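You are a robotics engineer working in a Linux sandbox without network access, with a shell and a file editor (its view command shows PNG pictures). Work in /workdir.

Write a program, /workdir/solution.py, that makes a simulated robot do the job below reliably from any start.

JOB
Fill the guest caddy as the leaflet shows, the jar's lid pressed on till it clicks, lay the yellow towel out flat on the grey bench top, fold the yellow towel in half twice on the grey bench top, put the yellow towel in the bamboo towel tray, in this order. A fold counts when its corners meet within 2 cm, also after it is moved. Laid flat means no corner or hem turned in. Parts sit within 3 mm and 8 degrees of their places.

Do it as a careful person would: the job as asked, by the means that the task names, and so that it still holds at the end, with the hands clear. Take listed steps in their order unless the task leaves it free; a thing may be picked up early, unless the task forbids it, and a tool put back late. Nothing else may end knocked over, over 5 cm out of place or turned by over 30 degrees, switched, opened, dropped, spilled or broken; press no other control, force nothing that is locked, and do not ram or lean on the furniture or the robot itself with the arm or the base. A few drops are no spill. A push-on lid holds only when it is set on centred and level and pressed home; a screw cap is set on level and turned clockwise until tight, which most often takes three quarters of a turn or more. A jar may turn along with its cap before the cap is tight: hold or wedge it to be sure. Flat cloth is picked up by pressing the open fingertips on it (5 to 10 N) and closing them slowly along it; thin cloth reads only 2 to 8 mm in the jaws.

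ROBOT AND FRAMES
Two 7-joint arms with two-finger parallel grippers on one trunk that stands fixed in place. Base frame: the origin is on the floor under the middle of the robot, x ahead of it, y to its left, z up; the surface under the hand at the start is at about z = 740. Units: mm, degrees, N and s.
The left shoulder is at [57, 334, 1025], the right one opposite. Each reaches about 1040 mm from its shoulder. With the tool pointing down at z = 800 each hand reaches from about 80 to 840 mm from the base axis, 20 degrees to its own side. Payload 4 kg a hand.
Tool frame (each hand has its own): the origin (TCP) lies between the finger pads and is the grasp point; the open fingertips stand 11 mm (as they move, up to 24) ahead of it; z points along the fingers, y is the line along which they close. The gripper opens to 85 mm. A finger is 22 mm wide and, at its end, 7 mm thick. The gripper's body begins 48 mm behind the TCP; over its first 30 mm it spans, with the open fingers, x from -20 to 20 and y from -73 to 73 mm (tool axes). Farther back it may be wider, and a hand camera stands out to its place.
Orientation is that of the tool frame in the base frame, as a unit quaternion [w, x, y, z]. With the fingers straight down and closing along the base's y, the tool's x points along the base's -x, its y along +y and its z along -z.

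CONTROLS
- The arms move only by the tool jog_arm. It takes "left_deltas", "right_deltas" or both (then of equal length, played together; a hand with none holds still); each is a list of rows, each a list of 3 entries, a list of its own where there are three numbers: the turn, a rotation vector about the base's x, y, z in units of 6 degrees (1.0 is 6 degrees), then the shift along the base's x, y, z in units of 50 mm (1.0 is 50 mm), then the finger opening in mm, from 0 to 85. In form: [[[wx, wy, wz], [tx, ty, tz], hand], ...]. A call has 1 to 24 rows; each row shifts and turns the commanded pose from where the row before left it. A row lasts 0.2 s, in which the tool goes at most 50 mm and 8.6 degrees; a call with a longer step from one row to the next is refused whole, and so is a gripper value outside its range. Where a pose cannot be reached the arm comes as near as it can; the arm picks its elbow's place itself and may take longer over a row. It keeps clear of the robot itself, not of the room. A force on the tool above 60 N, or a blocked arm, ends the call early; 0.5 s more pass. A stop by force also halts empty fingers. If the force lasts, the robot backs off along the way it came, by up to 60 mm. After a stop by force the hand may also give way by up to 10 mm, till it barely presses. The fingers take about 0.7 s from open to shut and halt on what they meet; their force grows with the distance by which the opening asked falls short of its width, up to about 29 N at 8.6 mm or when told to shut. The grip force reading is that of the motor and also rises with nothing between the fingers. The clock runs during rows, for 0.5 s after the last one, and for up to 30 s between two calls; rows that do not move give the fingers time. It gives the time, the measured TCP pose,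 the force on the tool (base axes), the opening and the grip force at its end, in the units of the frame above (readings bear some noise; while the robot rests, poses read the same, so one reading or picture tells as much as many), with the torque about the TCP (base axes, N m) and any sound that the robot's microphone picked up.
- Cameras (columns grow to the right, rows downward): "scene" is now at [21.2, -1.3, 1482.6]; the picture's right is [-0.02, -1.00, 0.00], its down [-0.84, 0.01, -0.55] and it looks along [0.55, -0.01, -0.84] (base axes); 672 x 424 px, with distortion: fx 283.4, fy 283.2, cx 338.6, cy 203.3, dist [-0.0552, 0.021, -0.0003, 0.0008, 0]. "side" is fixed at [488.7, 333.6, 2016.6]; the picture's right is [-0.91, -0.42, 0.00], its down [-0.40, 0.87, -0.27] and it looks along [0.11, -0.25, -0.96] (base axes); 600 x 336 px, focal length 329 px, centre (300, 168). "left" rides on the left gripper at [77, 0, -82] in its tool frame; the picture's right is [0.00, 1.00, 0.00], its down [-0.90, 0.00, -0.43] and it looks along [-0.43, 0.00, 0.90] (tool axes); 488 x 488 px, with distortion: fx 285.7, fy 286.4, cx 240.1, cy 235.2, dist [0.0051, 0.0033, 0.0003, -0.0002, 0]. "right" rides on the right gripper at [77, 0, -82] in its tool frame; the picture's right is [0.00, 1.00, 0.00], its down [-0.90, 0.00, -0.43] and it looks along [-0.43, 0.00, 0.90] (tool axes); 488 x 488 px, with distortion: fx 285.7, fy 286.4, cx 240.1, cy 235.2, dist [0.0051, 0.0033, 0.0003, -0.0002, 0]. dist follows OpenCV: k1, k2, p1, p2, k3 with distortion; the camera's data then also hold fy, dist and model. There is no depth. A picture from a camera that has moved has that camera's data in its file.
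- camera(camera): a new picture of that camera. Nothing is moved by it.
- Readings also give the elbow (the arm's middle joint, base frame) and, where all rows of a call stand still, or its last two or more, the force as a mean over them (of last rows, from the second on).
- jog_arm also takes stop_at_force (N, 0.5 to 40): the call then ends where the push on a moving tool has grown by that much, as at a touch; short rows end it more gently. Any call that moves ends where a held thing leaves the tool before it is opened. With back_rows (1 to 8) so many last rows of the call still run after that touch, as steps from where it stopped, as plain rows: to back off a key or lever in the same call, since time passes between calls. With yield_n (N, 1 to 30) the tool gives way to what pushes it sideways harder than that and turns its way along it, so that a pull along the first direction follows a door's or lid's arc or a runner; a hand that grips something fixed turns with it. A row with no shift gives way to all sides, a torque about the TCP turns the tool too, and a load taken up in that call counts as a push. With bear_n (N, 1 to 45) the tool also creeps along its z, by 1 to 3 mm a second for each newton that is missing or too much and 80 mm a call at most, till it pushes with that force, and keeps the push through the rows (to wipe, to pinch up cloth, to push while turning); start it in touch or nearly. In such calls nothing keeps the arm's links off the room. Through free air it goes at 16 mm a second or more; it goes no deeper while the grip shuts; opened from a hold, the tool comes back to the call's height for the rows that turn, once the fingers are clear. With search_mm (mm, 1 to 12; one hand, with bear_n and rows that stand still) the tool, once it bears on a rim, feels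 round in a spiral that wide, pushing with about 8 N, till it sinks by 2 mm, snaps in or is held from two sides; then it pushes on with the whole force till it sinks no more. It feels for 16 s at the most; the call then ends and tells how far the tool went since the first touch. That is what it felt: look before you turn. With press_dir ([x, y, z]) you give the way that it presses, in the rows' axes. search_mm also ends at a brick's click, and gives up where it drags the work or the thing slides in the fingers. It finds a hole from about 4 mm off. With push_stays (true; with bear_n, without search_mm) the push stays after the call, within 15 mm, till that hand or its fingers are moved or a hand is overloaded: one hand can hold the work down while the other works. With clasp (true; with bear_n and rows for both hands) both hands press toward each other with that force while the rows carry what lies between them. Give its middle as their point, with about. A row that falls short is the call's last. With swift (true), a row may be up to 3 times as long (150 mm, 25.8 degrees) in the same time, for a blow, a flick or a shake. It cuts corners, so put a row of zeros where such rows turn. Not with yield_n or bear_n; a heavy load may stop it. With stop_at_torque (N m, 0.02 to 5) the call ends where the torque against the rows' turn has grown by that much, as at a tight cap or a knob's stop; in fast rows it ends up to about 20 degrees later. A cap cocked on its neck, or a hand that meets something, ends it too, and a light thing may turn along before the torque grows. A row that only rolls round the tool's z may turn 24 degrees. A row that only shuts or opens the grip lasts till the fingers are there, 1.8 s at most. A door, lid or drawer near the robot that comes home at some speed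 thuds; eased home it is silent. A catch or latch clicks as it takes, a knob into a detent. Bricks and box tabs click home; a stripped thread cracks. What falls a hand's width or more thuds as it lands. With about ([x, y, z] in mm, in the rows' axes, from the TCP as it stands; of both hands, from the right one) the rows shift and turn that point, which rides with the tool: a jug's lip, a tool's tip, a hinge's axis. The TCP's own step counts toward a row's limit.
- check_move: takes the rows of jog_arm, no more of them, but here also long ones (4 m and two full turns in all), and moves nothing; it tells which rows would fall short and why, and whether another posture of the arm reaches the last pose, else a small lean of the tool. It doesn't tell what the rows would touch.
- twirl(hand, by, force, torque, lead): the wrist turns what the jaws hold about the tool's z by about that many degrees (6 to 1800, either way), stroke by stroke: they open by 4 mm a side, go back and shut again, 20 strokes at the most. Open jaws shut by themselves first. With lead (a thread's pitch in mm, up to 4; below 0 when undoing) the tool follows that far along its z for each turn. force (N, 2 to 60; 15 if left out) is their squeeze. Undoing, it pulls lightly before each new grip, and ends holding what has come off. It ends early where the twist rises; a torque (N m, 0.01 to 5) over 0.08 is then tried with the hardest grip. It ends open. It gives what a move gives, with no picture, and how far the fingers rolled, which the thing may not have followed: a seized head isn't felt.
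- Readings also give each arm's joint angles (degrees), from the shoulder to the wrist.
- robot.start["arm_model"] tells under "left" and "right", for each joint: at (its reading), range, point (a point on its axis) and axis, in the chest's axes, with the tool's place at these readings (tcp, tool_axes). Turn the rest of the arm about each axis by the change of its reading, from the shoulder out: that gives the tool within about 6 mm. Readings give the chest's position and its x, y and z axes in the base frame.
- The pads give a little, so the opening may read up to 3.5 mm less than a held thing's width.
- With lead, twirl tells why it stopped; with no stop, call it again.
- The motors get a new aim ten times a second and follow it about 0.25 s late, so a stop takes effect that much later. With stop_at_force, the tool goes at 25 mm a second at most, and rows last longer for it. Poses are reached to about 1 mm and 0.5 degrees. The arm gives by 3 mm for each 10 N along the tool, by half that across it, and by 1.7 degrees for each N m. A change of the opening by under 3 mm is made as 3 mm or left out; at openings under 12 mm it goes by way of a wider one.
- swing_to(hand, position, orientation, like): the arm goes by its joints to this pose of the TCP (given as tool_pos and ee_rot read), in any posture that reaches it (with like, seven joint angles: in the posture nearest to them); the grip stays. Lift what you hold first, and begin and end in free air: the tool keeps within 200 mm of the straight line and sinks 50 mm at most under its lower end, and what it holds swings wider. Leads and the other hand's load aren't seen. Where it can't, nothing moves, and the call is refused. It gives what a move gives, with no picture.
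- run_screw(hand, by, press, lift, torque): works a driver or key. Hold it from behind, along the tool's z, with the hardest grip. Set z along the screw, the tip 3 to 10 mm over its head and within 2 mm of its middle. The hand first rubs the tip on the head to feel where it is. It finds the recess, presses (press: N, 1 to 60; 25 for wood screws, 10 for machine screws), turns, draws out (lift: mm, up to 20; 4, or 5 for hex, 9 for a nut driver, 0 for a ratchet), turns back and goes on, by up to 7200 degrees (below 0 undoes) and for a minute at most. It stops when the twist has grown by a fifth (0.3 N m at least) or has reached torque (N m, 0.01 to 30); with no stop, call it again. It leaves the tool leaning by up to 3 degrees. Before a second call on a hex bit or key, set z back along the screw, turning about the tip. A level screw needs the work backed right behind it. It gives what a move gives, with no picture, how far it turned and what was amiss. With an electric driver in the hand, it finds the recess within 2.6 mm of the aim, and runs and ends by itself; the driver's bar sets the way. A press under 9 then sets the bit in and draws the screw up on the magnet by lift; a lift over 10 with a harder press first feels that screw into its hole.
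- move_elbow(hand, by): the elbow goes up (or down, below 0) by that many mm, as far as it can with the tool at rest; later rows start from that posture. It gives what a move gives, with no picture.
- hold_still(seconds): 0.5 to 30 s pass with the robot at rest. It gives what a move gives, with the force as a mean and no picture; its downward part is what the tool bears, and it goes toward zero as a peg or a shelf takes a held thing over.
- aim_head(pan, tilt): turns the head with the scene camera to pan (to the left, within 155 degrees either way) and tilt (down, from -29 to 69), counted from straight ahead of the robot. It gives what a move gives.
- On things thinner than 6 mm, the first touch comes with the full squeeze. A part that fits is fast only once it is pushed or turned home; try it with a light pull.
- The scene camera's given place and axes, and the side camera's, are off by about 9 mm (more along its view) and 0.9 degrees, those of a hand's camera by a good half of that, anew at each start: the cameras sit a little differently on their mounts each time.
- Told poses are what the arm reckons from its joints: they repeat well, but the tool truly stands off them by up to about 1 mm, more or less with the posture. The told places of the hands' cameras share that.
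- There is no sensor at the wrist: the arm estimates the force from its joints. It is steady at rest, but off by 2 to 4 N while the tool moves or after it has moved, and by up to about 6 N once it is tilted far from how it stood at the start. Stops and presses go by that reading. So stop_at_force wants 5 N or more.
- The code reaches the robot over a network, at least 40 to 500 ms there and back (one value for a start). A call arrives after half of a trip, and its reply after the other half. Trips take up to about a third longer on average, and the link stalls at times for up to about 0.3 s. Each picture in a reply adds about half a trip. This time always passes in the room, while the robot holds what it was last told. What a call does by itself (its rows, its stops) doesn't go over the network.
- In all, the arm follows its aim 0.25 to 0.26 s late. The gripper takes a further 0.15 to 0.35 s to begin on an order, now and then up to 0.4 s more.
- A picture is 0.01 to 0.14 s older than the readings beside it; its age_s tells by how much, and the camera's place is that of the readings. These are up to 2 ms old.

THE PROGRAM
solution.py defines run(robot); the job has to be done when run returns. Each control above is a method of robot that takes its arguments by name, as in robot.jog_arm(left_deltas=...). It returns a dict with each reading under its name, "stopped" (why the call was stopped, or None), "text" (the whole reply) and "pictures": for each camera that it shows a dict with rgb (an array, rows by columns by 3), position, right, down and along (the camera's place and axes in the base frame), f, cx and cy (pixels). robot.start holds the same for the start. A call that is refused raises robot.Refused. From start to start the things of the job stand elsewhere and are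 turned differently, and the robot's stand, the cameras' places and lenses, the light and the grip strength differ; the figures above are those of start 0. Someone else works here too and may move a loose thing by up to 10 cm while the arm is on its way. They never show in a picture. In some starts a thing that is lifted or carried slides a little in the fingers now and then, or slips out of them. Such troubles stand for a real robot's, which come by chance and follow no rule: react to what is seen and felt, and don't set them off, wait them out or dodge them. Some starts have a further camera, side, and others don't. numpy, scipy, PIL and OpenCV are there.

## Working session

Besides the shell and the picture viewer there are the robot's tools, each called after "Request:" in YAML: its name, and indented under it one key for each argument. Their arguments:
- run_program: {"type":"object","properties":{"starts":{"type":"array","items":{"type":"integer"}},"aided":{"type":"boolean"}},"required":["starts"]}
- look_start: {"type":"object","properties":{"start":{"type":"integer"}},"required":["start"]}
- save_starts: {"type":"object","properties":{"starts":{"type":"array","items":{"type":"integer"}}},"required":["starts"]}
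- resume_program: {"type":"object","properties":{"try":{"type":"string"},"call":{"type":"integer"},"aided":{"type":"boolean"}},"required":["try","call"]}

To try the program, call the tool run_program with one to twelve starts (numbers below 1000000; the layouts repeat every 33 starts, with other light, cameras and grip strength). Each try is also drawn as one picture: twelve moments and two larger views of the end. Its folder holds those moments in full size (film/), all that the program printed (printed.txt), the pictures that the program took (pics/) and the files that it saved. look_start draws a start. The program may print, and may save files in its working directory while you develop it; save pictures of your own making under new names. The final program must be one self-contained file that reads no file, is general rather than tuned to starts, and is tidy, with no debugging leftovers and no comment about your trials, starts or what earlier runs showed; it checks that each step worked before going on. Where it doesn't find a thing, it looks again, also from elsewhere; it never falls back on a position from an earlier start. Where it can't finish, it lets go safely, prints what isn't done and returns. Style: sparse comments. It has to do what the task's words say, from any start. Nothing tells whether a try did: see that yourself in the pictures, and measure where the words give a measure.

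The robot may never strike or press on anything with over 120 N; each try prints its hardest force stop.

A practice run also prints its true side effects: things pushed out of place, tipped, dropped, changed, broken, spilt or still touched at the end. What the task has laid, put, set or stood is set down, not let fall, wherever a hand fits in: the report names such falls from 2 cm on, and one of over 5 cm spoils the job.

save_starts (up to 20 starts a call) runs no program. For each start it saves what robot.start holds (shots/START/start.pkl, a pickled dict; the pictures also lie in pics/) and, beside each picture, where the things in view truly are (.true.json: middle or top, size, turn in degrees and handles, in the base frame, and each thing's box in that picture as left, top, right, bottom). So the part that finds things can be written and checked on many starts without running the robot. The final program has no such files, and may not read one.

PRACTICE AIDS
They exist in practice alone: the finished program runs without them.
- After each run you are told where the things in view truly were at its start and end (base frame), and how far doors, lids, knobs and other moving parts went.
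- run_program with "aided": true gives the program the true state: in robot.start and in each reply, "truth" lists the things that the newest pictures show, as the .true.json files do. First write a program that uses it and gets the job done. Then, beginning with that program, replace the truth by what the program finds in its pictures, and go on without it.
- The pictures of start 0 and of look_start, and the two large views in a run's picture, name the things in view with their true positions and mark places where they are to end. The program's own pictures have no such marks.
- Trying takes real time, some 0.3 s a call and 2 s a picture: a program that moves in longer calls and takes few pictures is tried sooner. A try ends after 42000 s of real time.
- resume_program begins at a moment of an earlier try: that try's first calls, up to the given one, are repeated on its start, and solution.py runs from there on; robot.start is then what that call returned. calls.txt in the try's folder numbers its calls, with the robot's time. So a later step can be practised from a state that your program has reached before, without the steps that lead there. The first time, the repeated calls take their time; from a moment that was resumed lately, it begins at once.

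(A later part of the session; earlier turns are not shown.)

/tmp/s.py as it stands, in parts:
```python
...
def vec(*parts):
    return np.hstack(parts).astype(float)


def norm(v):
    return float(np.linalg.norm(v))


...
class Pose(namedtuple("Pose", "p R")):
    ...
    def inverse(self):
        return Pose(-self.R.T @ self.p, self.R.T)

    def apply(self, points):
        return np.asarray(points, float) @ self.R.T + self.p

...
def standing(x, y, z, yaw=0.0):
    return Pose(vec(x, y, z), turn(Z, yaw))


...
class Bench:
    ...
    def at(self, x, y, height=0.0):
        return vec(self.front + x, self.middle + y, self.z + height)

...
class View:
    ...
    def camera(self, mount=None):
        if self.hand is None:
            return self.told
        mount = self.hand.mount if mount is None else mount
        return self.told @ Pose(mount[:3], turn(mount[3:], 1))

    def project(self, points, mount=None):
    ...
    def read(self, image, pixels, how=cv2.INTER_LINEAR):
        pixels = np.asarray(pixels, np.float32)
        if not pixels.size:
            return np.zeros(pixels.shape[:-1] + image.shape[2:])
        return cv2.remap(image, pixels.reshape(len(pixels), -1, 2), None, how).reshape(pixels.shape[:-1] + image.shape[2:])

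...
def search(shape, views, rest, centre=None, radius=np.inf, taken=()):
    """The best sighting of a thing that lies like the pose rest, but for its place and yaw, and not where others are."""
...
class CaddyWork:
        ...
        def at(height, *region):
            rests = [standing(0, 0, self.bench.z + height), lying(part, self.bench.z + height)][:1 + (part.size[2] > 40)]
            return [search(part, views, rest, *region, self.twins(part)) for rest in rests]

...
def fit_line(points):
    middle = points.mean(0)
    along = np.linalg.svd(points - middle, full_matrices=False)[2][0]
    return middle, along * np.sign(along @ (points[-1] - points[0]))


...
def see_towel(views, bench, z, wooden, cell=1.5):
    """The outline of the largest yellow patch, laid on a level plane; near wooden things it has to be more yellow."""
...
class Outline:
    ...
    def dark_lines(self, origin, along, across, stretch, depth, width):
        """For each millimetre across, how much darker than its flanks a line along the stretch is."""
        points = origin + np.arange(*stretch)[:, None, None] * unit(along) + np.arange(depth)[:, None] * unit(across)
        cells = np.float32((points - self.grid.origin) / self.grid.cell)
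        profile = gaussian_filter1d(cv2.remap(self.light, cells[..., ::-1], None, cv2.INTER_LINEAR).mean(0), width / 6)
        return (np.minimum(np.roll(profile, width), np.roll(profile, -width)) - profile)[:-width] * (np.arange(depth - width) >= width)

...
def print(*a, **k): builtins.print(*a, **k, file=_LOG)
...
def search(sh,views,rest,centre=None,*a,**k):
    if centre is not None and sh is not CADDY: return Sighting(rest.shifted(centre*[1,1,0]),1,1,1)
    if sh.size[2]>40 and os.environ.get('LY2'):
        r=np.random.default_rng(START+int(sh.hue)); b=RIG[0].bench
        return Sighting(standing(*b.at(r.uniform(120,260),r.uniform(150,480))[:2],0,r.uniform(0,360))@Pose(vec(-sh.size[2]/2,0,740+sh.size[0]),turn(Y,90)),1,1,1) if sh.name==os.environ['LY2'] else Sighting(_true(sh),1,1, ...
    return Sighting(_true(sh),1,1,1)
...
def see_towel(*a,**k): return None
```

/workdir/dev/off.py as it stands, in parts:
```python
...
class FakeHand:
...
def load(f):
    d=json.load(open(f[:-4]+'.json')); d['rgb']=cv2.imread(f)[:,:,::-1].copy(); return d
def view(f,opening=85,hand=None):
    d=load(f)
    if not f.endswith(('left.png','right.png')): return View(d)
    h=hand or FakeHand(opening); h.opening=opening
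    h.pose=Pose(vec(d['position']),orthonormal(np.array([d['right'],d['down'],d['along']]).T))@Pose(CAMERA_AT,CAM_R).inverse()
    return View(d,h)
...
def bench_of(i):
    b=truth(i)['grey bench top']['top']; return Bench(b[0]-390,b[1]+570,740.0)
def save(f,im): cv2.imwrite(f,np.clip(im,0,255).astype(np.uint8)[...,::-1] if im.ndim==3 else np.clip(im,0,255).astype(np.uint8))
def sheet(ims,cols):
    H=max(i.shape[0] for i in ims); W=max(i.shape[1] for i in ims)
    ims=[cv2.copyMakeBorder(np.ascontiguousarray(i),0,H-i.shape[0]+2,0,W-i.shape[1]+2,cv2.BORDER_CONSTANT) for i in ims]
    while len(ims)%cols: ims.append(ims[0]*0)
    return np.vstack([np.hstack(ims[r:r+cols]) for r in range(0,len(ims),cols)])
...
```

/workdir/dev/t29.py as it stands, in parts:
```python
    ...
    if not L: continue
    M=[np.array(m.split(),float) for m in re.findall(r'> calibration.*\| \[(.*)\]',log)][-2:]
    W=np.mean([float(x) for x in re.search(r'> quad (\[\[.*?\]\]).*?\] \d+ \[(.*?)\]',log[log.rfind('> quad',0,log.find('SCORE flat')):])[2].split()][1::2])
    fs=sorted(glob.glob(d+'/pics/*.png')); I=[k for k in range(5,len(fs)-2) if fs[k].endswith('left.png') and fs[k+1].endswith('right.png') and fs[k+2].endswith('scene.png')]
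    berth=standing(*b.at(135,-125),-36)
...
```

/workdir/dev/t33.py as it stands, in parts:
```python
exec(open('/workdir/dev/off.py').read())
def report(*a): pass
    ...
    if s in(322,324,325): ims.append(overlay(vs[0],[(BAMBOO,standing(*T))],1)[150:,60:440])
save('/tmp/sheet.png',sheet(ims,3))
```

```bash
cd /workdir; cat > dev/t35.py <<'E'
import re,glob,numpy as np,itertools,sys
np.set_printoptions(precision=0,suppress=True,linewidth=200)
D=[]
for d in sorted(sum([glob.glob(f'runs/{r}_start*') for r in sys.argv[1:]],[])):
    try: log=open(d+'/log.txt').read()
    except: continue
    i=log.rfind('> fold2'); 
    if i<0: continue
    log=log[i:]; out=[]; order=None
    for tag in('fold2','slid','tray'):
        m=re.search(r'SCORE %s .*?(\[\[.*\]\])'%tag,log)
        if not m: break
        c=np.array(eval(m[1]),float)
        if order is None: order=np.argsort(c[:,2]+[0,.1,.2,.1]); 
        q=re.search(r'> %s (\[\[.*?\]\])'%tag,log)
        if q: q=np.array(eval(q[1]),float); a=q[0]-q[1]+q[3]-q[2]; a/=np.linalg.norm(a)
        else: a=np.array([1.,0])
        A=np.array([[a[0],a[1],0],[-a[1],a[0],0],[0,0,1]]); r=(c[order]-c[order[0]])@A.T
        out.append((r,max(np.linalg.norm(u[:2]-v[:2]) for u in c for v in c)))
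    if len(out)==3 and out[0][1]<40:
        print(d[5:].ljust(14),' | '.join(' '.join('%+3.0f%+3.0f%+3.0f,'%tuple(p) for p in r[1:])+' S%2.0f'%s for r,s in out)); D.append([np.r_[r[1:].ravel(),s] for r,s in out])
D=np.array(D); np.set_printoptions(precision=1)
print(D.mean(0)); print('slide',(D[:,1]-D[:,0]).mean(0),(D[:,1]-D[:,0]).std(0)); print('put',(D[:,2]-D[:,1]).mean(0),(D[:,2]-D[:,1]).std(0))
E
python3 dev/t35.py 075; python3 dev/t35.py 06? 07[0-3] | tail -45
```

```text
075_start1000   -6+15 +0, -10 +5 +9,  -5 +1+17, S16 |  -5+16 +0, -10 +6 +9,  -4 +2+17, S17 |  +1+17 +2,  -7 +8+11,  -8 +1+17, S18
075_start1006   -9 +6 +2, -10 +9+12, -17 -9+18, S19 |  -8 +7 +2,  -9+11+13, -16 -9+18, S21 |  +5 +8 +2,  +3+12+13,  -6 -8+17, S22
075_start1012  -12 -0 +6,  -8 +5+13, -14-18+16, S23 | -11 -1 +6,  -7 +4+13, -14-19+15, S24 |  +2 +2 +6, +11+10+13,  +1-14+16, S26
075_start1021   -9 +9 +4,  -8 +8+14,  -6-12+17, S21 |  -9 +9 +4,  -8 +9+14,  -7-12+17, S21 |  +1+10 +6,  +1+11+14,  -3-11+17, S22
075_start991    +1+17 +7,  -7+13+11,  -5 +9+21, S17 |  +2+16 +7,  -7+13+11,  -4 +8+20, S16 |  +3+17 +6,  -8+14+11, -14 +5+16, S21
075_start992    -6+13 +3,  -5+15+12,  -8 +0+16, S16 |  -7+12 +3,  -6+15+11,  -8 -1+16, S16 |  -2+13 +5,  -3+16+12, -13 -2+16, S21
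075_start994    -7+14 +6, -10 +8+11,  +4 -3+21, S20 |  -6+15 +6, -11 +7+10,  +1 -6+22, S22 | +17+23 +6, +12+17+10, +19 +3+21, S29
075_start995    -1 +8 +7,  -2+12+13,  -2 -5+17, S17 |  -2 +8 +7,  -1+11+13,  -2 -7+17, S18 |  +7+11 +7,  +6+15+14,  -1 -6+17, S22
075_start997    -3+15 +3,  -3+15 +9,  -3 -2+22, S17 |  -1+14 +3,  -2+16 +9,  -1 -2+23, S18 |  +1+15 +4,  -1+16+10,  -8 -4+21, S21
075_start999    -2+13 +5,  -2 +1+13,  -6 -3+25, S17 |  -3+14 +5,  -3 +2+13,  -6 -3+26, S17 | +16+18 +4, +12 +7+13,  +8 +3+24, S24
[[-5.2 10.9  4.3 -6.5  9.2 11.7 -6.1 -4.3 19.  18.4]
 [-5.1 10.9  4.3 -6.4  9.4 11.6 -6.  -4.9 19.1 19.1]
 [ 5.1 13.4  4.8  2.6 12.6 12.1 -2.5 -3.3 18.2 22.6]]
slide [ 0.2  0.   0.   0.1  0.2 -0.1  0.1 -0.7  0.1  0.7] [0.7 0.8 0.  0.7 0.8 0.5 1.2 0.9 0.7 0.8]
put [10.2  2.5  0.5  9.   3.2  0.5  3.5  1.6 -0.9  3.5] [6.7 2.3 1.1 7.4 2.9 0.7 9.5 3.7 1.4 2. ]
062_start199   -12 +5 +4,  -9+10+16,  -7-20+24, S29 | -13 +5 +3, -10 +9+15,  -8-20+23, S29 |  +0 +8 +5,  +6+13+15,  +6-15+21, S28
062_start202    -9+13 +8,  -7+22+14,  +7+11+18, S23 |  -9+14 +8,  -7+22+14,  +6+10+18, S23 |  +3+14 +9,  +7+24+14, +12+10+18, S25
062_start204   -10+12 +7,  -5+11+13,  -3 -5+26, S17 | -10+12 +7,  -6+11+13,  -3 -5+25, S18 |  -2+13 +7,  +2+13+13,  +0 -3+23, S16
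062_start205   -16 +6 +0,  +2+16+12,  +8 -2+17, S25 | -15 +7 +0,  +3+16+12,  +8 -3+17, S25 |  -2 +9 +4, +18+21+12, +25 +2+17, S28
062_start210    -9 +6+12,  +4+14+13,  +1 -7+18, S22 |  -9 +6+12,  +3+14+13,  -1 -8+18, S22 |  +3 +9+13, +14+18+13,  +5 -6+14, S26
062_start214   -14 +4 +3, -10+15+11,  -5 -2+17, S18 | -14 +5 +4, -10+15+11,  -6 -2+17, S18 |  +0 +9 +6, +11+23+11,  +7 +6+17, S25
062_start222   -12 +7 +1,  -5 +9+16,  -2-10+20, S20 | -13 +9 +1,  -5+10+16,  -4-10+20, S21 |  -6 +9 +5,  +1+11+14,  -3 -9+19, S20
072_start231   -14 +4 +1, -15 +5+10, -10-14+22, S19 | -15 +5 +1, -14 +6+10, -11-15+20, S21 |  +1+10 +5,  +0+11+12,  -5-10+21, S22
072_start255   -18 +6 +4, -17 +3+12, -23-20+15, S30 | -17 +6 +4, -15 +4+12, -22-19+14, S29 |  -3 +9 +7,  -3 +8+12, -13-13+15, S24
072_start256    -9+12 +6,  -9 -5+17,  +4-13+22, S28 |  -8+12 +6,  -8 -6+18,  +4-13+22, S28 |  -1+12 +6,  -1 -2+17, +11 -8+22, S23
072_start258    -9 +4 +8, -11 +3+14, -17-18+21, S25 |  -9 +5 +8, -10 +4+14, -16-17+21, S23 |  -5 +5 +9, -10 +4+14, -23-19+20, S30
072_start263   -11+10 +3, -16 +2 +8, -19-11+14, S22 | -11+11 +3, -16 +2 +9, -19-11+15, S23 |  -6+12 +4, -15 +4+10, -24-13+15, S31
073_start264   -12+12 +3, -12+13 +8,  -4 -5+25, S19 | -12+11 +2, -11+13 +9,  -4 -5+25, S19 |  +2+14 +4,  -1+14+10,  -5 -8+24, S23
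073_start266   -11+15 +0, -14+18 +5, -11 +5+19, S23 | -11+15 +0, -13+19 +5, -10 +5+19, S23 |  +1+17 +2,  -2+22 +7,  -5 +7+18, S22
073_start269   -17+12 +0,  -9+17 +9,  +0 +1+17, S21 | -17+12 +0,  -9+17 +9,  +0 +0+17, S21 |  -3+13 +4,  +2+17 +9, +12 +2+17, S19
073_start270   -11+13 +5,  -3+18+10,  -0 +4+17, S18 | -11+13 +5,  -3+18+10,  -1 +2+17, S18 | +12+20 +4, +19+24 +9, +14 +8+16, S31
073_start271    -4+10 +6,  +1+13+11,  +0 +1+17, S13 |  -4+10 +6,  +1+14+11,  +0 +2+17, S14 |  +4+12 +6,  +6+16+11,  +0 +2+18, S17
073_start272   -10+10 +5, -14+12+11,  +7 -0+19, S25 | -10+10 +5, -14+13+11,  +7 -1+19, S25 |  +2+13 +5,  -1+17+11, +12 +5+18, S18
073_start274   -15 +9 +1, -13+13 +9,  +4 +2+18, S20 | -14+10 +1, -13+14 +9,  +3 +0+18, S21 |  -5+13 +4,  +2+21+10, +16 +9+18, S21
[[-11.8   8.9   4.1  -8.5  11.   11.5  -3.7  -5.4  19.3  22. ]
 [-11.7   9.3   4.   -8.3  11.3  11.6  -4.   -5.8  19.1  22.3]
 [ -0.3  11.6   5.7   2.9  14.7  11.8   2.2  -2.8  18.5  23.6]]
slide [ 0.1  0.3 -0.1  0.2  0.3  0.1 -0.3 -0.4 -0.2  0.3] [0.5 0.6 0.4 0.7 0.6 0.4 0.8 0.8 0.6 0.7]
put [11.5  2.4  1.7 11.2  3.4  0.2  6.2  3.  -0.6  1.4] [4.3 1.8 1.6 5.7 2.2 0.9 6.6 3.4 1.2 4.8]
```

```bash
cd /workdir; grep -l "put_away\|def stow" dev/x*.py; grep -n "slid\|SCORE fold2" runs/075_start999/log.txt | cut -c1-100; awk '/SCORE fold2/,0' runs/075_start999/log.txt | cut -c1-175 | tail -32; ls runs/075_start999/film; tail -22 runs/075_start999/calls.txt | cut -c1-100
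```

```text
dev/x15.py
dev/x30.py
218:SCORE fold2 t 434.7 open 0.27 top 776.0 spread 17 pairs [2, 6] [[443, -16, 743], [436, -15, 768]
235:  > slid [[460, -380], [264, -358], [248, -516], [459, -516]] [197. 159. 212. 136.] 9
236:SCORE slid t 463.9 open 0.26 top 775.0 spread 17 pairs [4, 6] [[265, -371, 743], [259, -374, 769
#160 camera right ('[[443, -16, 743], [436, -15, 768], [442, -14, 756], [449, -4, 748]]', 0.27, 776.0)
  > tray towel tray [ 628.  -452.9  754. ] yaw 178.3 q 0.61 0.70 0.85 err [-2.  -2.9  8. ] tilt None |
  > plan 2.0 [('right', -90, 16, 72, array([ 483.5, -125. ]))]
#161 jog_a t=446.6 w=3961  r [ 487.  -120.4  914.4] j[ 13  44 -34  75  28  84   6] F[ 0.3 -0.1  0.6] o72.1  
#162 jog_a t=448.8 w=3968  r [ 487.1 -118.7  784. ] j[ 14  54 -30  82  32  68   2] F[-0.3  0.7  1.2] o72.1  
#163 jog_a t=450.8 w=3979 {'bear_n': 7, 'press_dir': [0, 0, -1]} r [ 487.5 -119.   772.9] j[ 14  55 -30  82  32  67   2] F[ 0.6 -1.2  2.6] o72.4  
#164 jog_a t=456.4 w=4031 {'bear_n': 5, 'press_dir': [0, 0, -1]} r [ 356.2 -318.   769.4] j[ -1  38 -25 131  58  36  14] F[-0.9  3.   5.1] o72.4  
#165 jog_a t=459.2 w=4053 {'bear_n': 5, 'press_dir': [0, 0, -1]} r [ 356.2 -436.   769.9] j[-18  36 -18 133  67  29  27] F[-0.1  2.5  5.2] o72.4  
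#166 jog_a t=461.1 w=4060  r [ 357.2 -437.3  898.5] j[-33  17 -35 125  35  48  62] F[-1.1  0.5  0.2] o72.1  
#167 jog_a t=463.9 w=4066  r [ 355.4 -437.2  970.3] j[-65  21 -57 108  15  69 152] F[-1.2  1.2  0.5] o85.3  
#168 camera right ('[[265, -371, 743], [259, -374, 769], [262, -369, 756], [263, -357, 748]]', 0.26, 775.0)
   outline area 31185 blind 0.00 [ 248. -516.] a88 s200/149 [ 459. -516.] a87 s95/206 [ 460. -380.] a108 s22/95 [ 264. -358.] a103 s29/182
  > slid [[460, -380], [264, -358], [248, -516], [459, -516]] [197. 159. 212. 136.] 9
SCORE slid t 463.9 open 0.26 top 775.0 spread 17 pairs [4, 6] [[265, -371, 743], [259, -374, 769], [262, -369, 756], [263, -357, 748]]
  > plan 0.1 [('right', 90, 0, 66, array([ 434.6, -446.8]))]
#169 jog_a t=467.4 w=4073  r [ 437.8 -446.8  901.8] j[-37  31 -32  99  19  64  85] F[1.1 0.4 0.9] o66.0  
#170 jog_a t=469.4 w=4078  r [ 438.4 -446.2  772.3] j[-32  44 -25 106  27  45  78] F[-0.3 -0.1  0.6] o66.0  
#171 jog_a t=470.8 w=4087 {'bear_n': 10.0, 'press_dir': [0, 0, -1]} r [ 438.1 -446.8  764.1] j[-32  45 -25 106  27  44  78] F[ 0.4 -0.9  4.3] o66.6  
#172 jog_a t=474.0 w=4133 {'bear_n': 10.0, 'press_dir': [0, 0, -1]} r [ 412.7 -445.1  776.6] j[-34  41 -25 112  27  41  78] F[ 2.3  2.6 13.5] o9.2  
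  > pinched [9.2]
#173 jog_a t=477.4 w=4184  r [ 527.5 -450.3  873.4] j[-34  38 -31  92  22  56  84] F[-0.6 -0.5 -0.5] o8.8  
#174 jog_a t=481.4 w=4239  r [ 679.1 -454.5  794.2] j[-22  60 -26  60  25  65  85] F[-1.4  0.1 -0.3] o8.8  
#175 jog_a t=483.9 w=4269  r [ 707.8 -455.8  793.9] j[-20  64 -26  51  25  70  87] F[-0.8 -0.2 -0.1] o66.0  
#176 jog_a t=485.5 w=4273  r [ 707.4 -456.5  924.8] j[-19  58 -27  39  22  86  90] F[-1.7  0.  -0.3] o66.0  
#177 jog_a t=487.7 w=4279  r [ 616.8 -442.4 1040.3] j[-26  48 -39  42  23 102 140] F[-1.1 -1.2  1.9] o85.3  
#178 camera right ('[[519, -392, 749], [527, -389, 773], [531, -385, 762], [535, -374, 753]]', 0.27, 784.0)
  > tray towel tray [ 629.7 -450.2  754. ] yaw -0.3 q 0.52 0.28 1.00 err [-0.3 -0.2  0. ] tilt 0 |
#179 jog_a t=489.2 w=4285  r [ 618.7 -440.9 1039.6] j[-25  49 -39  40  23 104 140] F[-1.2 -1.4  1.4] o85.3  
#180 camera right ('[[519, -392, 749], [527, -389, 773], [531, -385, 762], [535, -374, 753]]', 0.27, 784.0)
   outline area 36696 blind 0.00 [ 526. -554.] a70 s17/23 [ 523. -536.] a87 s200/60 [ 734. -526.] a95 s135/105 [ 734. -390.] a105 s73/133 [ 538. -373.] a135 s23/162 [ 569. -35
  > in tray [-126.5 -101.8] [104.6 100.5]
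SCORE tray t 489.2 open 0.27 top 784.0 spread 24 pairs [6, 9] [[519, -392, 749], [527, -389, 773], [531, -385, 762], [535, -374, 753]]
00_0s.png
01_25s.png
02_61s.png
03_96s.png
04_126s.png
05_163s.png
06_217s.png
07_277s.png
08_302s.png
09_341s.png
10_400s.png
11_490s.png
159 441.8 s jog_arm
160 442.1 s camera
161 446.6 s jog_arm
162 448.8 s jog_arm
163 450.8 s jog_arm
164 456.4 s jog_arm
165 459.2 s jog_arm
166 461.1 s jog_arm
167 463.9 s jog_arm
168 464.2 s camera
169 467.4 s jog_arm
170 469.4 s jog_arm
171 470.8 s jog_arm
172 474.0 s jog_arm
173 477.4 s jog_arm
174 481.4 s jog_arm
175 483.9 s jog_arm
176 485.5 s jog_arm
177 487.7 s jog_arm
178 488.0 s camera
179 489.2 s jog_arm
180 489.5 s camera
```

View /workdir/runs/075_start999/film.png

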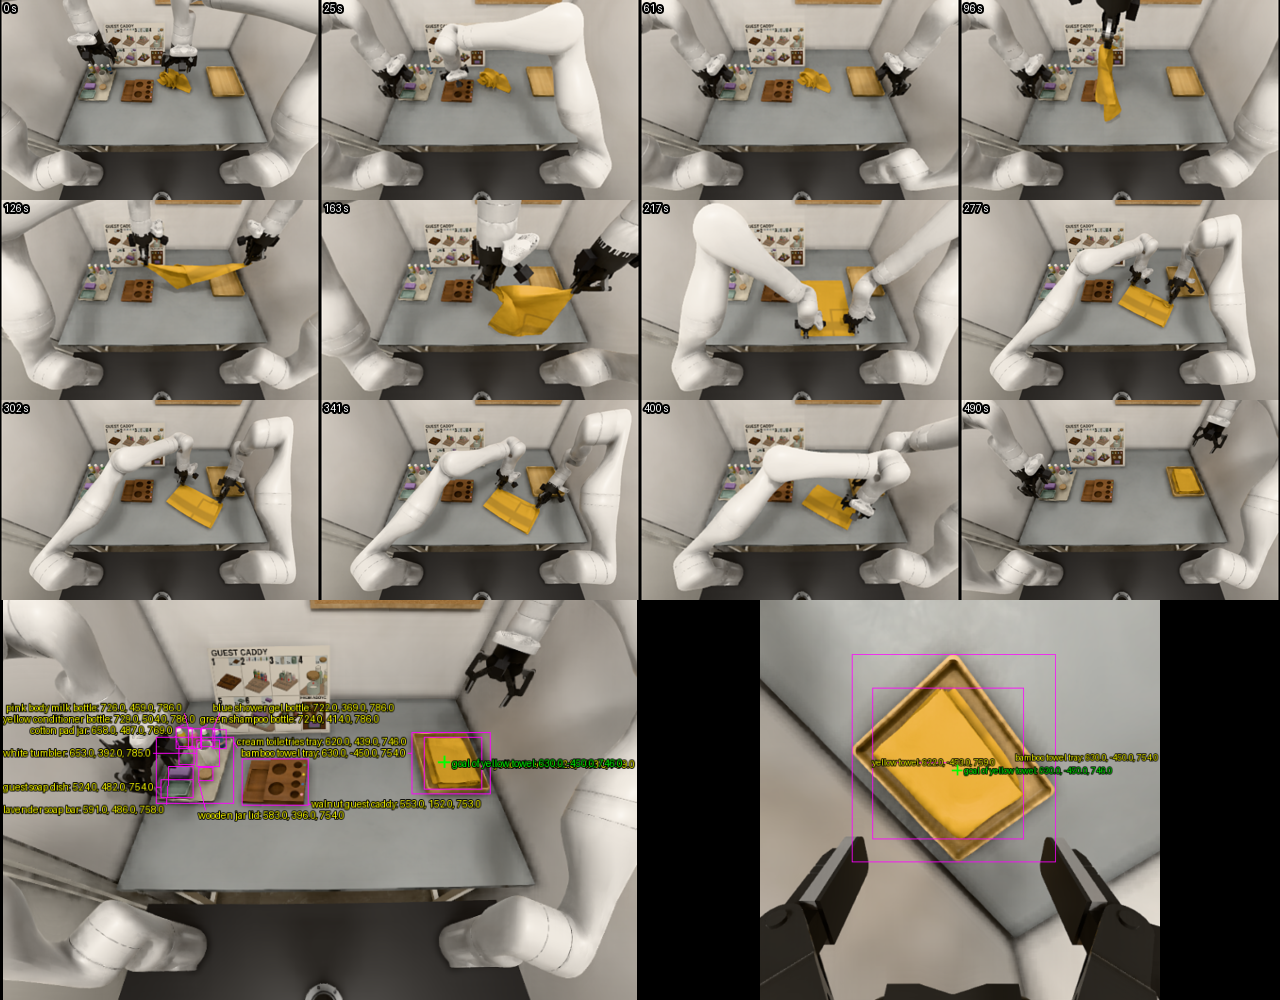

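```bash
cd /workdir; cat dev/x30.py | cut -c1-220; ls -d runs/0[4-7]* | awk -F_ '{print $1}' | uniq -c | tr '\n' ' '; for d in runs/05[5-9]* runs/06[3-9]* runs/07[01]*; do echo $d $(grep -o "t=[0-9.]* w=[0-9]*" $d/log.txt | sed -n '1p;$p' | tr '\n' ' '); done | head -30; grep -o "calibration.*" runs/075_start999/log.txt | cut -c1-200; grep "> bench" runs/075_start999/log.txt; nproc
```

```text
SHOW_TOWEL=True
def score(tag):
    t=TRUTH['yellow towel']; d=np.array(t['own_corners'],float)[:,:2]
    print('SCORE',tag,'t',RIG[0].state['time_s'],'open',t['lies_open'],'top',t['top_z'],'spread %.0f'%max(norm(a-b) for a in d for b in d),'pairs',sorted(round(norm(a-b)) for a,b in itertools.combinations(d,2))[:2],np.ar
RIG=[]
def calibrate(rig,hand,caddy):
    manners=((-25,20),(25,-5),(70,22),(115,0)) if hand is rig.left else ((20,20),(65,32),(100,12))
    views=[hand.look_at(caddy.p,yaw,pitch,280) for yaw,pitch in manners]
    s=fit(CADDY,caddy,views,[.5,.5,0.3,0,0,.3],(9,7,5,4,3,2,1.5),mount_spread=[4,4,4,0.6,0.6,0.6]); report('calibration',CADDY,s,hand.mount)
def begin(robot):
    rig=Rig(robot); RIG.append(rig); b=rig.bench=truth_bench(robot); L,R=rig.hands
    if b.room(L.pose.p)<120: L.shift(Y*(b.room(L.pose.p)-120))
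    c=TRUTH['walnut guest caddy']; caddy=standing(*c['centre'][:2],740,c['yaw'])
    R.park(); calibrate(rig,L,caddy); L.park(); calibrate(rig,R,caddy)
    w=TowelWork(rig,caddy); w.prepare()
    return rig,w,L,R
def show(tag,q): report(tag,q.points.round().astype(int).tolist(),q.sides.round(),round(min(q.gap,999))); score(tag)
@guarded
def run(robot):
    rig,w,L,R=begin(robot)
    q=w.spread(); score('flat'); width=q.sides[1::2].mean()
    q=w.halve(q); show('fold1',q)
    q=w.quarter(q,width); show('fold2',q)
    q=w.bring_to_tray(q); show('slid',q)
    w.put_away(q)
    w.glance(R,w.tray.p[:2],-40,250); score('tray')
CAP=520
      1 runs/040       1 runs/041       1 runs/042       1 runs/043       1 runs/044       1 runs/045       1 runs/046      12 runs/047      12 runs/048      12 runs/049       1 runs/050       1 runs/051       1 runs/052       1 runs/053      12 runs/054       1 runs/055       1 runs/056       1 runs/057       1 runs/058       1 runs/059       1 runs/060       1 runs/061      12 runs/062       1 runs/063       1 runs/064       1 runs/065       1 runs/066       1 runs/067       1 runs/068       1 runs/069       1 runs/070       1 runs/071      12 runs/072      12 runs/073      12 runs/074      12 runs/075 runs/055_start11 t=139.2 w=41 t=182.1 w=610
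runs/056_start11 t=134.2 w=7 t=157.3 w=242
runs/057_start11 t=134.2 w=6 t=158.2 w=224
runs/058_start11 t=134.2 w=6 t=157.1 w=296
runs/059_start11 t=134.6 w=13 t=164.6 w=317
runs/063_start198
runs/064_start198 t=277.6 w=52 t=287.8 w=144
runs/065_start198 t=277.6 w=74 t=283.8 w=126
runs/066_start198 t=277.4 w=64 t=283.3 w=127
runs/067_start198 t=277.6 w=51 t=284.7 w=115
runs/068_start198 t=277.8 w=83 t=283.8 w=157
runs/069_start198 t=277.4 w=72 t=283.5 w=143
runs/070_start198 t=277.6 w=73 t=283.0 w=132
runs/071_start198 t=277.4 w=44 t=282.5 w=101
calibration caddy [552.1 151.  753. ] yaw 176.9 q 0.93 0.80 0.97 err [-0.9 -1.   0. ] tilt 0 | [-5.8  3.7 -4.7 -0.5 -0.1  0.2]
calibration caddy [553.4 151.7 753. ] yaw 176.8 q 0.88 0.87 0.98 err [ 0.4 -0.3  0. ] tilt 0 | [ 1.   0.7  2.7 -0.2  0.2 -0.1]
  > bench {'front': 206.0, 'left': 560.0, 'z': 740.0}
2
```

```bash
cd /workdir; cat dev/off.py; cat > dev/t36.py <<'E'
exec(open('/workdir/dev/off.py').read())
import pickle
out=[]; ims=[]
for d in sorted(glob.glob('/workdir/runs/075_start*')):
    s=int(d.split('start')[1]); log=open(d+'/log.txt').read(); b=bench_of(s)
    L=re.findall(r'OFFS laid ([037]) (\[.*?\]) L (\S+) (\S+) (\S+) R (\S+) (\S+) (\S+) .* yaw (\S+)',log)
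    if not L: continue
    M=[np.array(m.split(),float) for m in re.findall(r'> calibration.*\| \[(.*)\]',log)][-2:]
    W=294-np.mean([float(x) for x in re.search(r'> quad (\[\[.*?\]\]).*?\] \d+ \[(.*?)\]',log[log.rfind('> quad',0,log.find('SCORE flat')):])[2].split()][1::2])
    fs=sorted(glob.glob(d+'/pics/*.png')); I=[k for k in range(5,len(fs)-2) if fs[k].endswith('left.png') and fs[k+1].endswith('right.png') and fs[k+2].endswith(('scene.png','right.png','left.png'))]
    N=[int(n) for n in re.findall(r'OFFS laid [037].* n (\d+)',log)]; cams=[int(n) for n in re.findall(r'^#(\d+) camera',log,re.M)]; fs=[f for f in fs if '/000_' not in f]
    assert len(cams)==len(fs),(len(cams),len(fs))
    for n,l in zip(N,L):
        i=cams.index(n); out.append(dict(s=s,k=int(l[0]),v=eval(l[1]),o=np.array(l[2:],float),f=fs[i-1:i+1],M=M,W=W))
pickle.dump(out,open('/tmp/held.pkl','wb'))
for o in out:
    if (o['s'],o['k']) in ((999,0),(999,7),(1000,0),(1003,3),(991,0),(995,0)): ims+=[cv2.resize(cv2.imread(f)[...,::-1],(330,330)) for f in o['f']]
save('/tmp/sheet.png',sheet(ims,4)); print([(o['s'],o['k']) for o in out])
E
python3 dev/t36.py
```

```text
# offline helpers: load the parts of the program and saved pictures
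import sys,json,glob,os,pickle,re
for part in sorted(glob.glob('/workdir/dev/p[1-8][0-9]_*.py')): exec(compile(open(part).read(),part,'exec'))
np.set_printoptions(precision=2, suppress=True, linewidth=200)
CAM_R=np.array([[0,1,0],[-np.cos(np.radians(25.5)),0,-np.sin(np.radians(25.5))],[-np.sin(np.radians(25.5)),0,np.cos(np.radians(25.5))]]).T
class FakeHand:
    def __init__(s,opening=85,mount=None,bench=None): s.bench=bench; s.rig=s; s.opening=opening; s.mount=np.zeros(6) if mount is None else mount
def load(f):
    d=json.load(open(f[:-4]+'.json')); d['rgb']=cv2.imread(f)[:,:,::-1].copy(); return d
def view(f,opening=85,hand=None):
    d=load(f)
    if not f.endswith(('left.png','right.png')): return View(d)
    h=hand or FakeHand(opening); h.opening=opening
    h.pose=Pose(vec(d['position']),orthonormal(np.array([d['right'],d['down'],d['along']]).T))@Pose(CAMERA_AT,CAM_R).inverse()
    return View(d,h)
def truth(i):
    T={}
    for f in glob.glob(f'/workdir/shots/{i%33}/pics/*.true.json'):
        for t in json.load(open(f))['things']: T[t['name']]=t
    return T
def bench_of(i):
    b=truth(i)['grey bench top']['top']; return Bench(b[0]-390,b[1]+570,740.0)
def save(f,im): cv2.imwrite(f,np.clip(im,0,255).astype(np.uint8)[...,::-1] if im.ndim==3 else np.clip(im,0,255).astype(np.uint8))
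def sheet(ims,cols):
    H=max(i.shape[0] for i in ims); W=max(i.shape[1] for i in ims)
    ims=[cv2.copyMakeBorder(np.ascontiguousarray(i),0,H-i.shape[0]+2,0,W-i.shape[1]+2,cv2.BORDER_CONSTANT) for i in ims]
    while len(ims)%cols: ims.append(ims[0]*0)
    return np.vstack([np.hstack(ims[r:r+cols]) for r in range(0,len(ims),cols)])
def draw_outline(v,o,b,z=743,box=None,s=1.2,extra=()):
    lo,hi=(o.rim.min(0)-40,o.rim.max(0)+40) if box is None else map(np.array,box)
    g=Grid(lo[0],hi[0],lo[1],hi[1],1/s); im=np.ascontiguousarray(np.clip(v.plan(g,z)[0],0,255).astype(np.uint8)[::-1,::-1])
    px=lambda p:(int(round((hi[1]-p[1])*s)),int(round((hi[0]-p[0])*s)))
    for p,bl in zip(o.rim[::3],o.blind[::3]): cv2.circle(im,px(p),0,(255,0,255) if bl else (0,0,0),-1)
    for c in o.corners:
        for sd in c.sides: cv2.line(im,px(c.p),px(c.p+sd),(0,0,255),1)
        cv2.line(im,px(c.p),px(c.p+28*c.inward),(255,0,0),1); cv2.putText(im,'%d'%c.angle,px(c.p-14*c.inward),0,.45,(255,0,0),1)
    for p in extra: cv2.circle(im,px(p),3,(0,160,0),-1)
    return im

NAMES={'green bottle':'green shampoo bottle','yellow bottle':'yellow conditioner bottle','blue bottle':'blue shower gel bottle','pink bottle':'pink body milk bottle','jar':'cotton pad jar','tumbler':'white tumbler','soap dish':'guest soap dish','soap':'lavender soap bar','lid':'wooden jar lid','caddy':'walnut guest caddy','towel tray':'bamboo towel tray'}
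def overlay(v,items,s=2,box=None):
    im=cv2.resize(np.clip(v.rgb,0,255).astype(np.uint8),None,fx=s,fy=s,interpolation=cv2.INTER_CUBIC); pts=[]
    for sh,p in items:
        q,n,vis=v.trace(p,sh.contour(p,v)); pts.append(q)
        for a,ok in zip((q+.5)*s-.5,vis): cv2.circle(im,tuple(np.round(a).astype(int)),1 if s>2 else 0,(255,0,0) if ok else (0,0,255),-1)
    if box:
        c=np.clip((np.vstack(pts).mean(0)*s).astype(int),box//2,488*s-box//2); im=im[c[1]-box//2:c[1]+box//2,c[0]-box//2:c[0]+box//2]
    return im[::-1,::-1]
[(1000, 0), (1000, 3), (1000, 7), (1003, 0), (1003, 3), (1003, 7), (1006, 0), (1006, 3), (1006, 7), (1012, 0), (1012, 3), (1012, 7), (1021, 0), (1021, 3), (1021, 7), (991, 0), (991, 3), (991, 7), (992, 0), (992, 3), (992, 7), (994, 0), (994, 3), (994, 7), (995, 0), (995, 3), (995, 7), (997, 0), (997, 3), (997, 7), (999, 0), (999, 3), (999, 7)]
```

View /tmp/sheet.png

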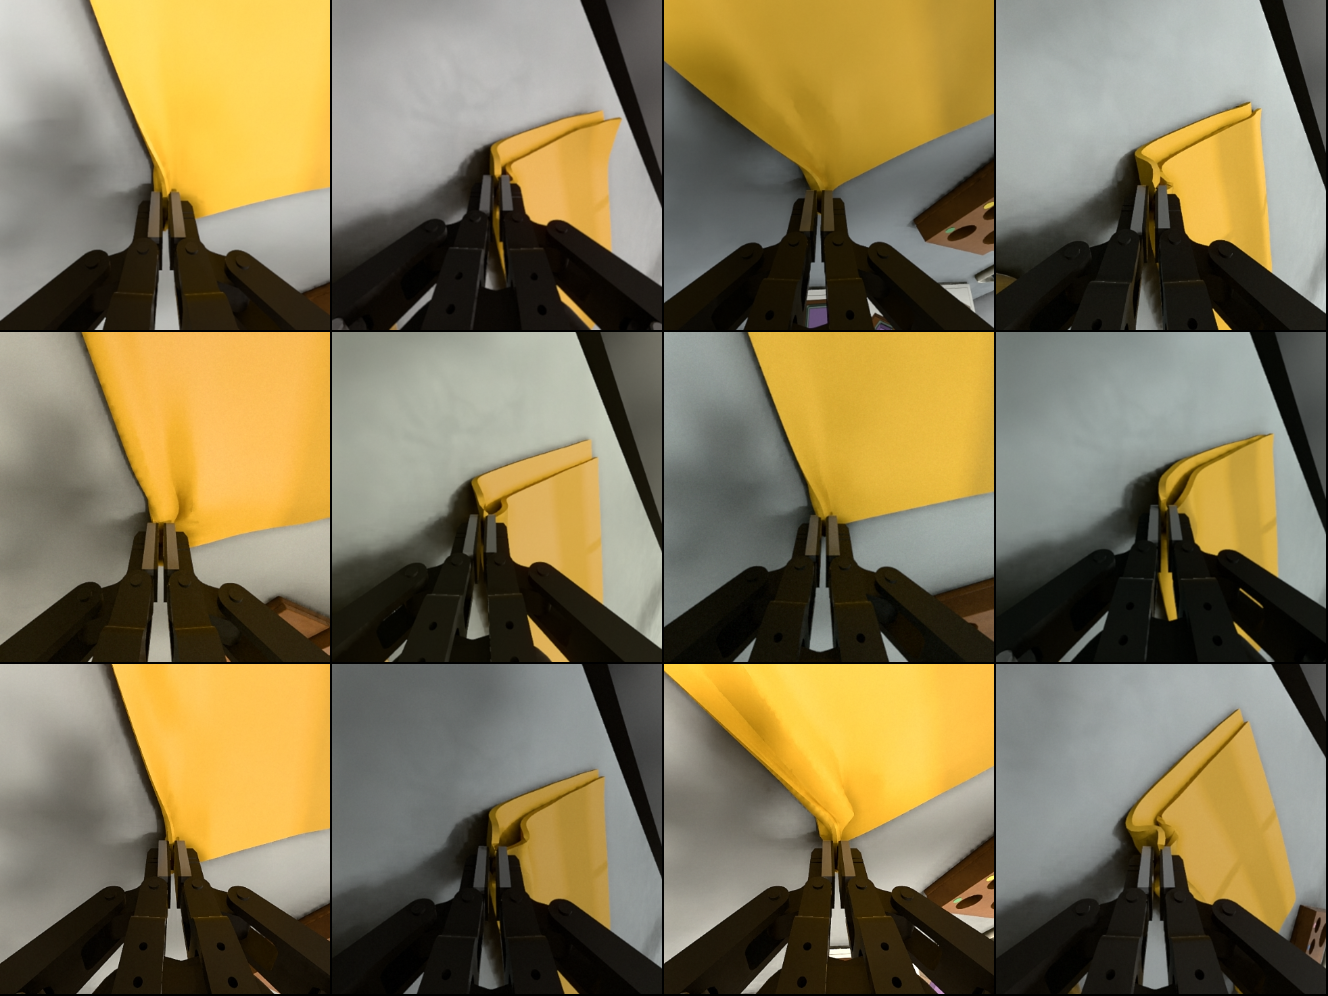

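```bash
cd /workdir; cat > dev/t37.py <<'E'
exec(open('/workdir/dev/off.py').read())
H=pickle.load(open('/tmp/held.pkl','rb')); ims=[]; rows=[]
for o in H:
    b=bench_of(o['s']); berth=standing(*b.at(135,-125),-36)
    v=view(o['f'][1],7,FakeHand(7,o['M'][1],b)); dy=o['v'][0]/2
    xs=np.arange(-50,170,1.); ys=np.arange(-200,-90,1.)+dy*.6
    P=berth.apply(np.array([(x,y,5) for x in xs for y in ys])-[0,0,berth.p[2]-740]).reshape(len(xs),len(ys),3)
    im=v.read(v.rgb,v.project(P))[::-1,::-1].astype(np.uint8).copy(); eye=berth.inverse().apply(v.camera().p)
    cv2.putText(im,'%d/%d'%(o['s'],o['k']),(2,12),0,.4,(0,0,0)); cv2.putText(im,'%.0f %.0f %.0f'%tuple(o['o'][3:6]),(2,214),0,.4,(0,0,255)); ims.append(im); rows.append(eye)
print(np.array(rows)[:12].round()); save('/tmp/sheet.png',sheet(ims,11))
E
python3 dev/t37.py
```

```text
[[ 236. -192.  128.]
 [ 236. -159.  128.]
 [ 252. -168.  128.]
 [ 230. -190.  121.]
 [ 229. -158.  121.]
 [ 230. -188.  121.]
 [ 237. -199.  125.]
 [ 255. -169.  126.]
 [ 238. -197.  127.]
 [ 243.  -51.   86.]
 [ 243.  -21.   88.]
 [ 243.  -21.   87.]]
```

View /tmp/sheet.png

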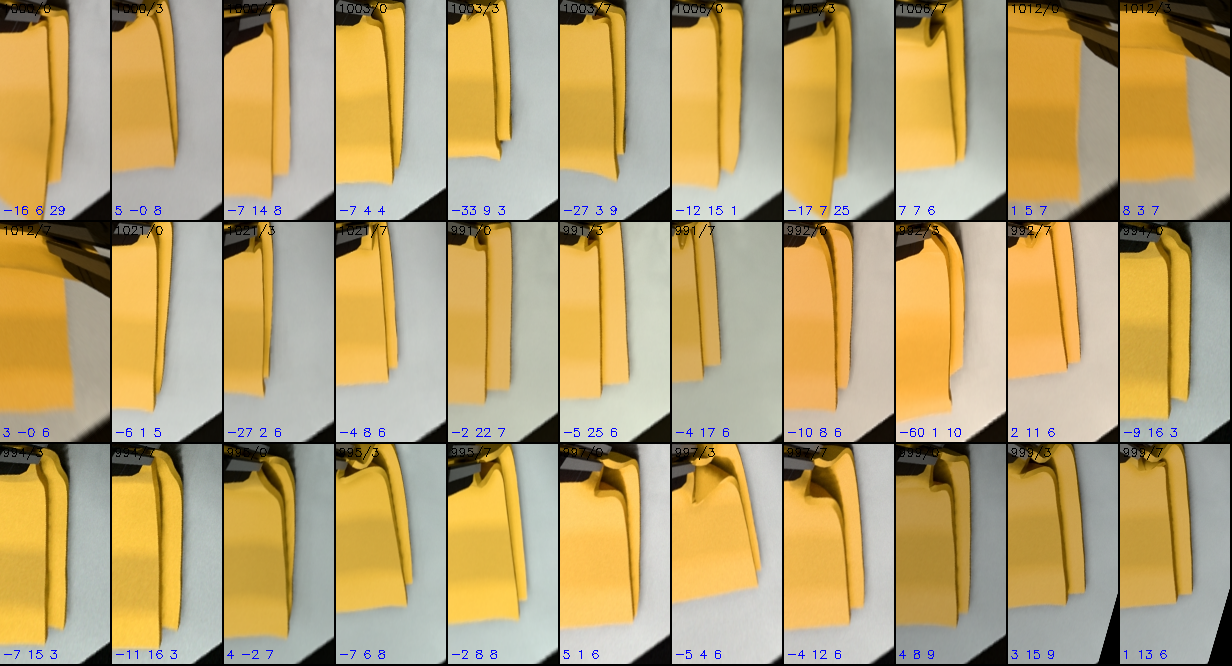

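```bash
cd /workdir; cat > dev/t38.py <<'E'
exec(open('/workdir/dev/off.py').read())
H=pickle.load(open('/tmp/held.pkl','rb')); R=[]
for o in H:
    if o['s']==1012: continue
    b=bench_of(o['s']); berth=standing(*b.at(135,-125),-36)
    v=view(o['f'][1],7,FakeHand(7,o['M'][1],b)); ol=see_towel([v],b,744,[])
    ahead,left=berth.R[:2,:2].T
    rim=ol.rim[~ol.blind]; x,y=((rim-berth.p[:2])@berth.R[:2,:2]).T
    side=(y<-60)&(x>30)&(x<80); mid,al=fit_line(rim[side][np.argsort(x[side])]); ac=vec(-al[1],al[0])
    u,w=((rim-mid)@np.c_[al,ac]).T
    x0=u[(np.abs(w)<4)&(u<0)].min(); x1=u[(w>-5)&(w<40)].min(); x2=u[(w>35)&(w<45)].min()
    res=[]
    for st in ((x0+6,x0+36),(x0+6,x0+56)):
        dk=ol.dark_lines(mid,al,ac,st,45,4); res+=[dk.argmax(),dk.max()]
    R.append([o['o'][4],(o['o'][1]+o['o'][4])/2,*res,*o['o'][[3,5]]])
    print(o['s'],o['k'],'true L',o['o'][:3],'R',o['o'][3:6],'| line',np.array(res),'ends %.0f %.0f %.0f'%(x0+55,x1-x0,x2-x0))
R=np.array(R); ok=(R[:,-1]<15)&(R[:,-2]>-25)
for j in (2,4):
    for i in (0,1):
        c=np.polyfit(R[ok,j],R[ok,i],1); print(j,i,c,(np.polyval(c,R[ok,j])-R[ok,i]).std())
E
python3 dev/t38.py
```

```text
1000 0 true L [-13.2   9.3   5. ] R [-16.    6.3  29. ] | line [14.    0.21 14.    0.25] ends -12 -51 -40
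1000 3 true L [-12.2   0.1   6. ] R [ 5.  -0.2  8. ] | line [5.   0.07 6.   0.12] ends 9 -7 -7
1000 7 true L [-5.2 14.9  0. ] R [-7.4 14.5  8. ] | line [18.    0.17 17.    0.17] ends -5 -25 -23
1003 0 true L [-16.2   6.5   3. ] R [-6.6  3.8  4. ] | line [10.    0.35 11.    0.24] ends 1 -18 -17
1003 3 true L [-39.9   9.8   1. ] R [-33.    8.6   3. ] | line [15.    0.35 15.    0.35] ends 28 -20 -16
1003 7 true L [-43.2   2.    2. ] R [-27.4   2.8   9. ] | line [10.    0.38 10.    0.4 ] ends 13 -26 -18
1006 0 true L [-11.7  15.    0. ] R [-11.7  15.    1. ] | line [20.    0.26 20.    0.23] ends 0 -20 -18
1006 3 true L [-4.1  8.1  3. ] R [-16.6   7.   25. ] | line [12.    0.18 12.    0.22] ends -9 -45 -34
1006 7 true L [-8.4  6.2  2. ] R [7.4 6.8 6. ] | line [11.    0.25 12.    0.2 ] ends 10 -9 -10
1021 0 true L [-14.1   1.2   6. ] R [-6.3  1.2  5. ] | line [7.   0.28 8.   0.3 ] ends -5 -18 -17
1021 3 true L [-35.8   4.6   1. ] R [-26.9   1.5   6. ] | line [5.   0.06 5.   0.05] ends -5 -1 1
1021 7 true L [-9.9  9.   4. ] R [-3.5  8.5  6. ] | line [10.    0.24 10.    0.24] ends 23 -15 -15
991 0 true L [ 5.3 21.4  6. ] R [-2.5 21.8  7. ] | line [24.    0.27 24.    0.27] ends 2 -16 -15
991 3 true L [-16.2  30.7  12. ] R [-4.7 24.6  6. ] | line [27.    0.26 26.    0.24] ends 9 -14 -14
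991 7 true L [ 1.2 16.4  7. ] R [-3.8 16.7  6. ] | line [18.    0.29 18.    0.29] ends 27 -15 -15
992 0 true L [-13.8   9.6   4. ] R [-9.7  7.7  6. ] | line [13.    0.29 14.    0.3 ] ends 3 -24 -23
992 3 true L [-8.9 11.3  4. ] R [-59.5   0.9  10. ] | line [12.    0.21 12.    0.19] ends 22 -50 -52
992 7 true L [-7.2 13.2  3. ] R [ 2.4 11.   6. ] | line [15.    0.34 16.    0.28] ends 29 -11 -12
994 0 true L [-6.4 15.2  7. ] R [-9.2 15.6  3. ] | line [20.    0.41 20.    0.4 ] ends -10 -19 -19
994 3 true L [-8.8 14.7  7. ] R [-6.6 15.1  3. ] | line [19.    0.39 19.    0.4 ] ends -17 -16 -16
994 7 true L [-6.7 13.7  7. ] R [-10.7  15.7   3. ] | line [20.    0.4  21.    0.39] ends -17 -21 -21
995 0 true L [-13.6  -0.4   7. ] R [ 4.  -1.9  7. ] | line [26.  0. 35.  0.] ends -24 -1 -2
995 3 true L [-16.2   7.9   2. ] R [-7.1  6.2  8. ] | line [ 9.    0.28 10.    0.2 ] ends 29 -22 -22
995 7 true L [-2.9  8.8  7. ] R [-2.4  7.9  8. ] | line [10.    0.2  10.    0.18] ends 12 -20 -17
997 0 true L [-8.4  1.3 10. ] R [5.2 1.4 6. ] | line [6.   0.27 7.   0.22] ends -3 -10 -11
997 3 true L [-5.4  6.3  5. ] R [-5.4  4.   6. ] | line [17.  0. 40.  0.] ends 26 -7 -8
997 7 true L [-3.1 15.9  3. ] R [-4.5 12.5  6. ] | line [16.    0.33 16.    0.32] ends 6 -18 -18
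999 0 true L [-7.9  9.   8. ] R [4. 8. 9.] | line [13.    0.39 13.    0.36] ends 0 -14 -13
999 3 true L [-3.4 14.5  5. ] R [ 3.3 15.2  9. ] | line [19.    0.47 19.    0.45] ends 20 -11 -10
999 7 true L [-3.5 12.1  5. ] R [ 0.9 12.8  6. ] | line [17.    0.45 17.    0.41] ends 20 -11 -11
2 0 [ 0.75 -1.44] 5.004178544466715
2 1 [ 0.77 -1.33] 4.998016536967187
4 0 [0.22 6.48] 6.497460370047778
4 1 [0.24 6.52] 6.523087539471152
```

```bash
cd /workdir; for d in runs/075_start*; do grep -A3 "SCORE flat" $d/log.txt | grep -m1 plan | cut -c1-150; done; grep -h "plan.*, 56," runs/07[23]*/log.txt | grep -o "plan [0-9.]* \[('right', [-0-9]*, [-0-9]*" | sort | uniq -c
```

```text
  > plan 5.8 [('right', 90, -16, 56, array([ 438.5, -272.3])), ('left', 90, 0, 56, array([438.7,  -4.6]))]
  > plan 2.9 [('right', 90, -16, 56, array([ 447.7, -290.5])), ('left', 90, 0, 56, array([447.5, -22.1]))]
  > plan 3.5 [('right', 90, -16, 56, array([ 495.3, -398.2])), ('left', 90, 0, 56, array([ 493.5, -129.4]))]
  > plan 4.4 [('right', -90, 16, 56, array([ 536.6, -291.8])), ('left', 90, -16, 56, array([537.8, -24.9]))]
  > plan 4.4 [('right', 90, -16, 56, array([ 449.3, -346.9])), ('left', 90, 0, 56, array([449.1, -78.5]))]
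  > plan 4.7 [('right', 90, -16, 56, array([ 446.5, -291.1])), ('left', 90, 0, 56, array([448.6, -27.6]))]
  > plan 4.7 [('right', 90, -16, 56, array([ 448.3, -285.7])), ('left', 90, -16, 56, array([449.8, -18.2]))]
  > plan 2.8 [('right', 90, -16, 56, array([ 442.4, -291.9])), ('left', 90, 0, 56, array([441.1, -22.2]))]
  > plan 3.5 [('right', 90, -16, 56, array([ 438.9, -291. ])), ('left', 90, 0, 56, array([440.8, -23.3]))]
  > plan 2.8 [('right', 90, -16, 56, array([ 435.4, -304.7])), ('left', 90, 0, 56, array([436.2, -37.7]))]
  > plan 2.8 [('right', 90, -16, 56, array([ 438.4, -282.8])), ('left', 90, 0, 56, array([441. , -15.1]))]
      1 plan 0.1 [('right', 90, 0
      2 plan 0.2 [('right', -90, 0
      3 plan 0.2 [('right', 90, 0
      1 plan 0.3 [('right', -90, 0
      3 plan 0.3 [('right', 90, 0
      1 plan 0.4 [('right', 90, 0
      1 plan 0.5 [('right', -90, 0
      3 plan 0.5 [('right', 90, 0
      1 plan 0.6 [('right', 90, 0
      1 plan 1.1 [('right', 90, 0
      1 plan 1.3 [('right', -90, 0
      1 plan 1.3 [('right', 90, 0
      1 plan 1.4 [('right', 90, 0
      1 plan 1.5 [('right', 90, 0
      1 plan 2.2 [('right', 90, 0
      1 plan 2.6 [('right', 90, 0
```

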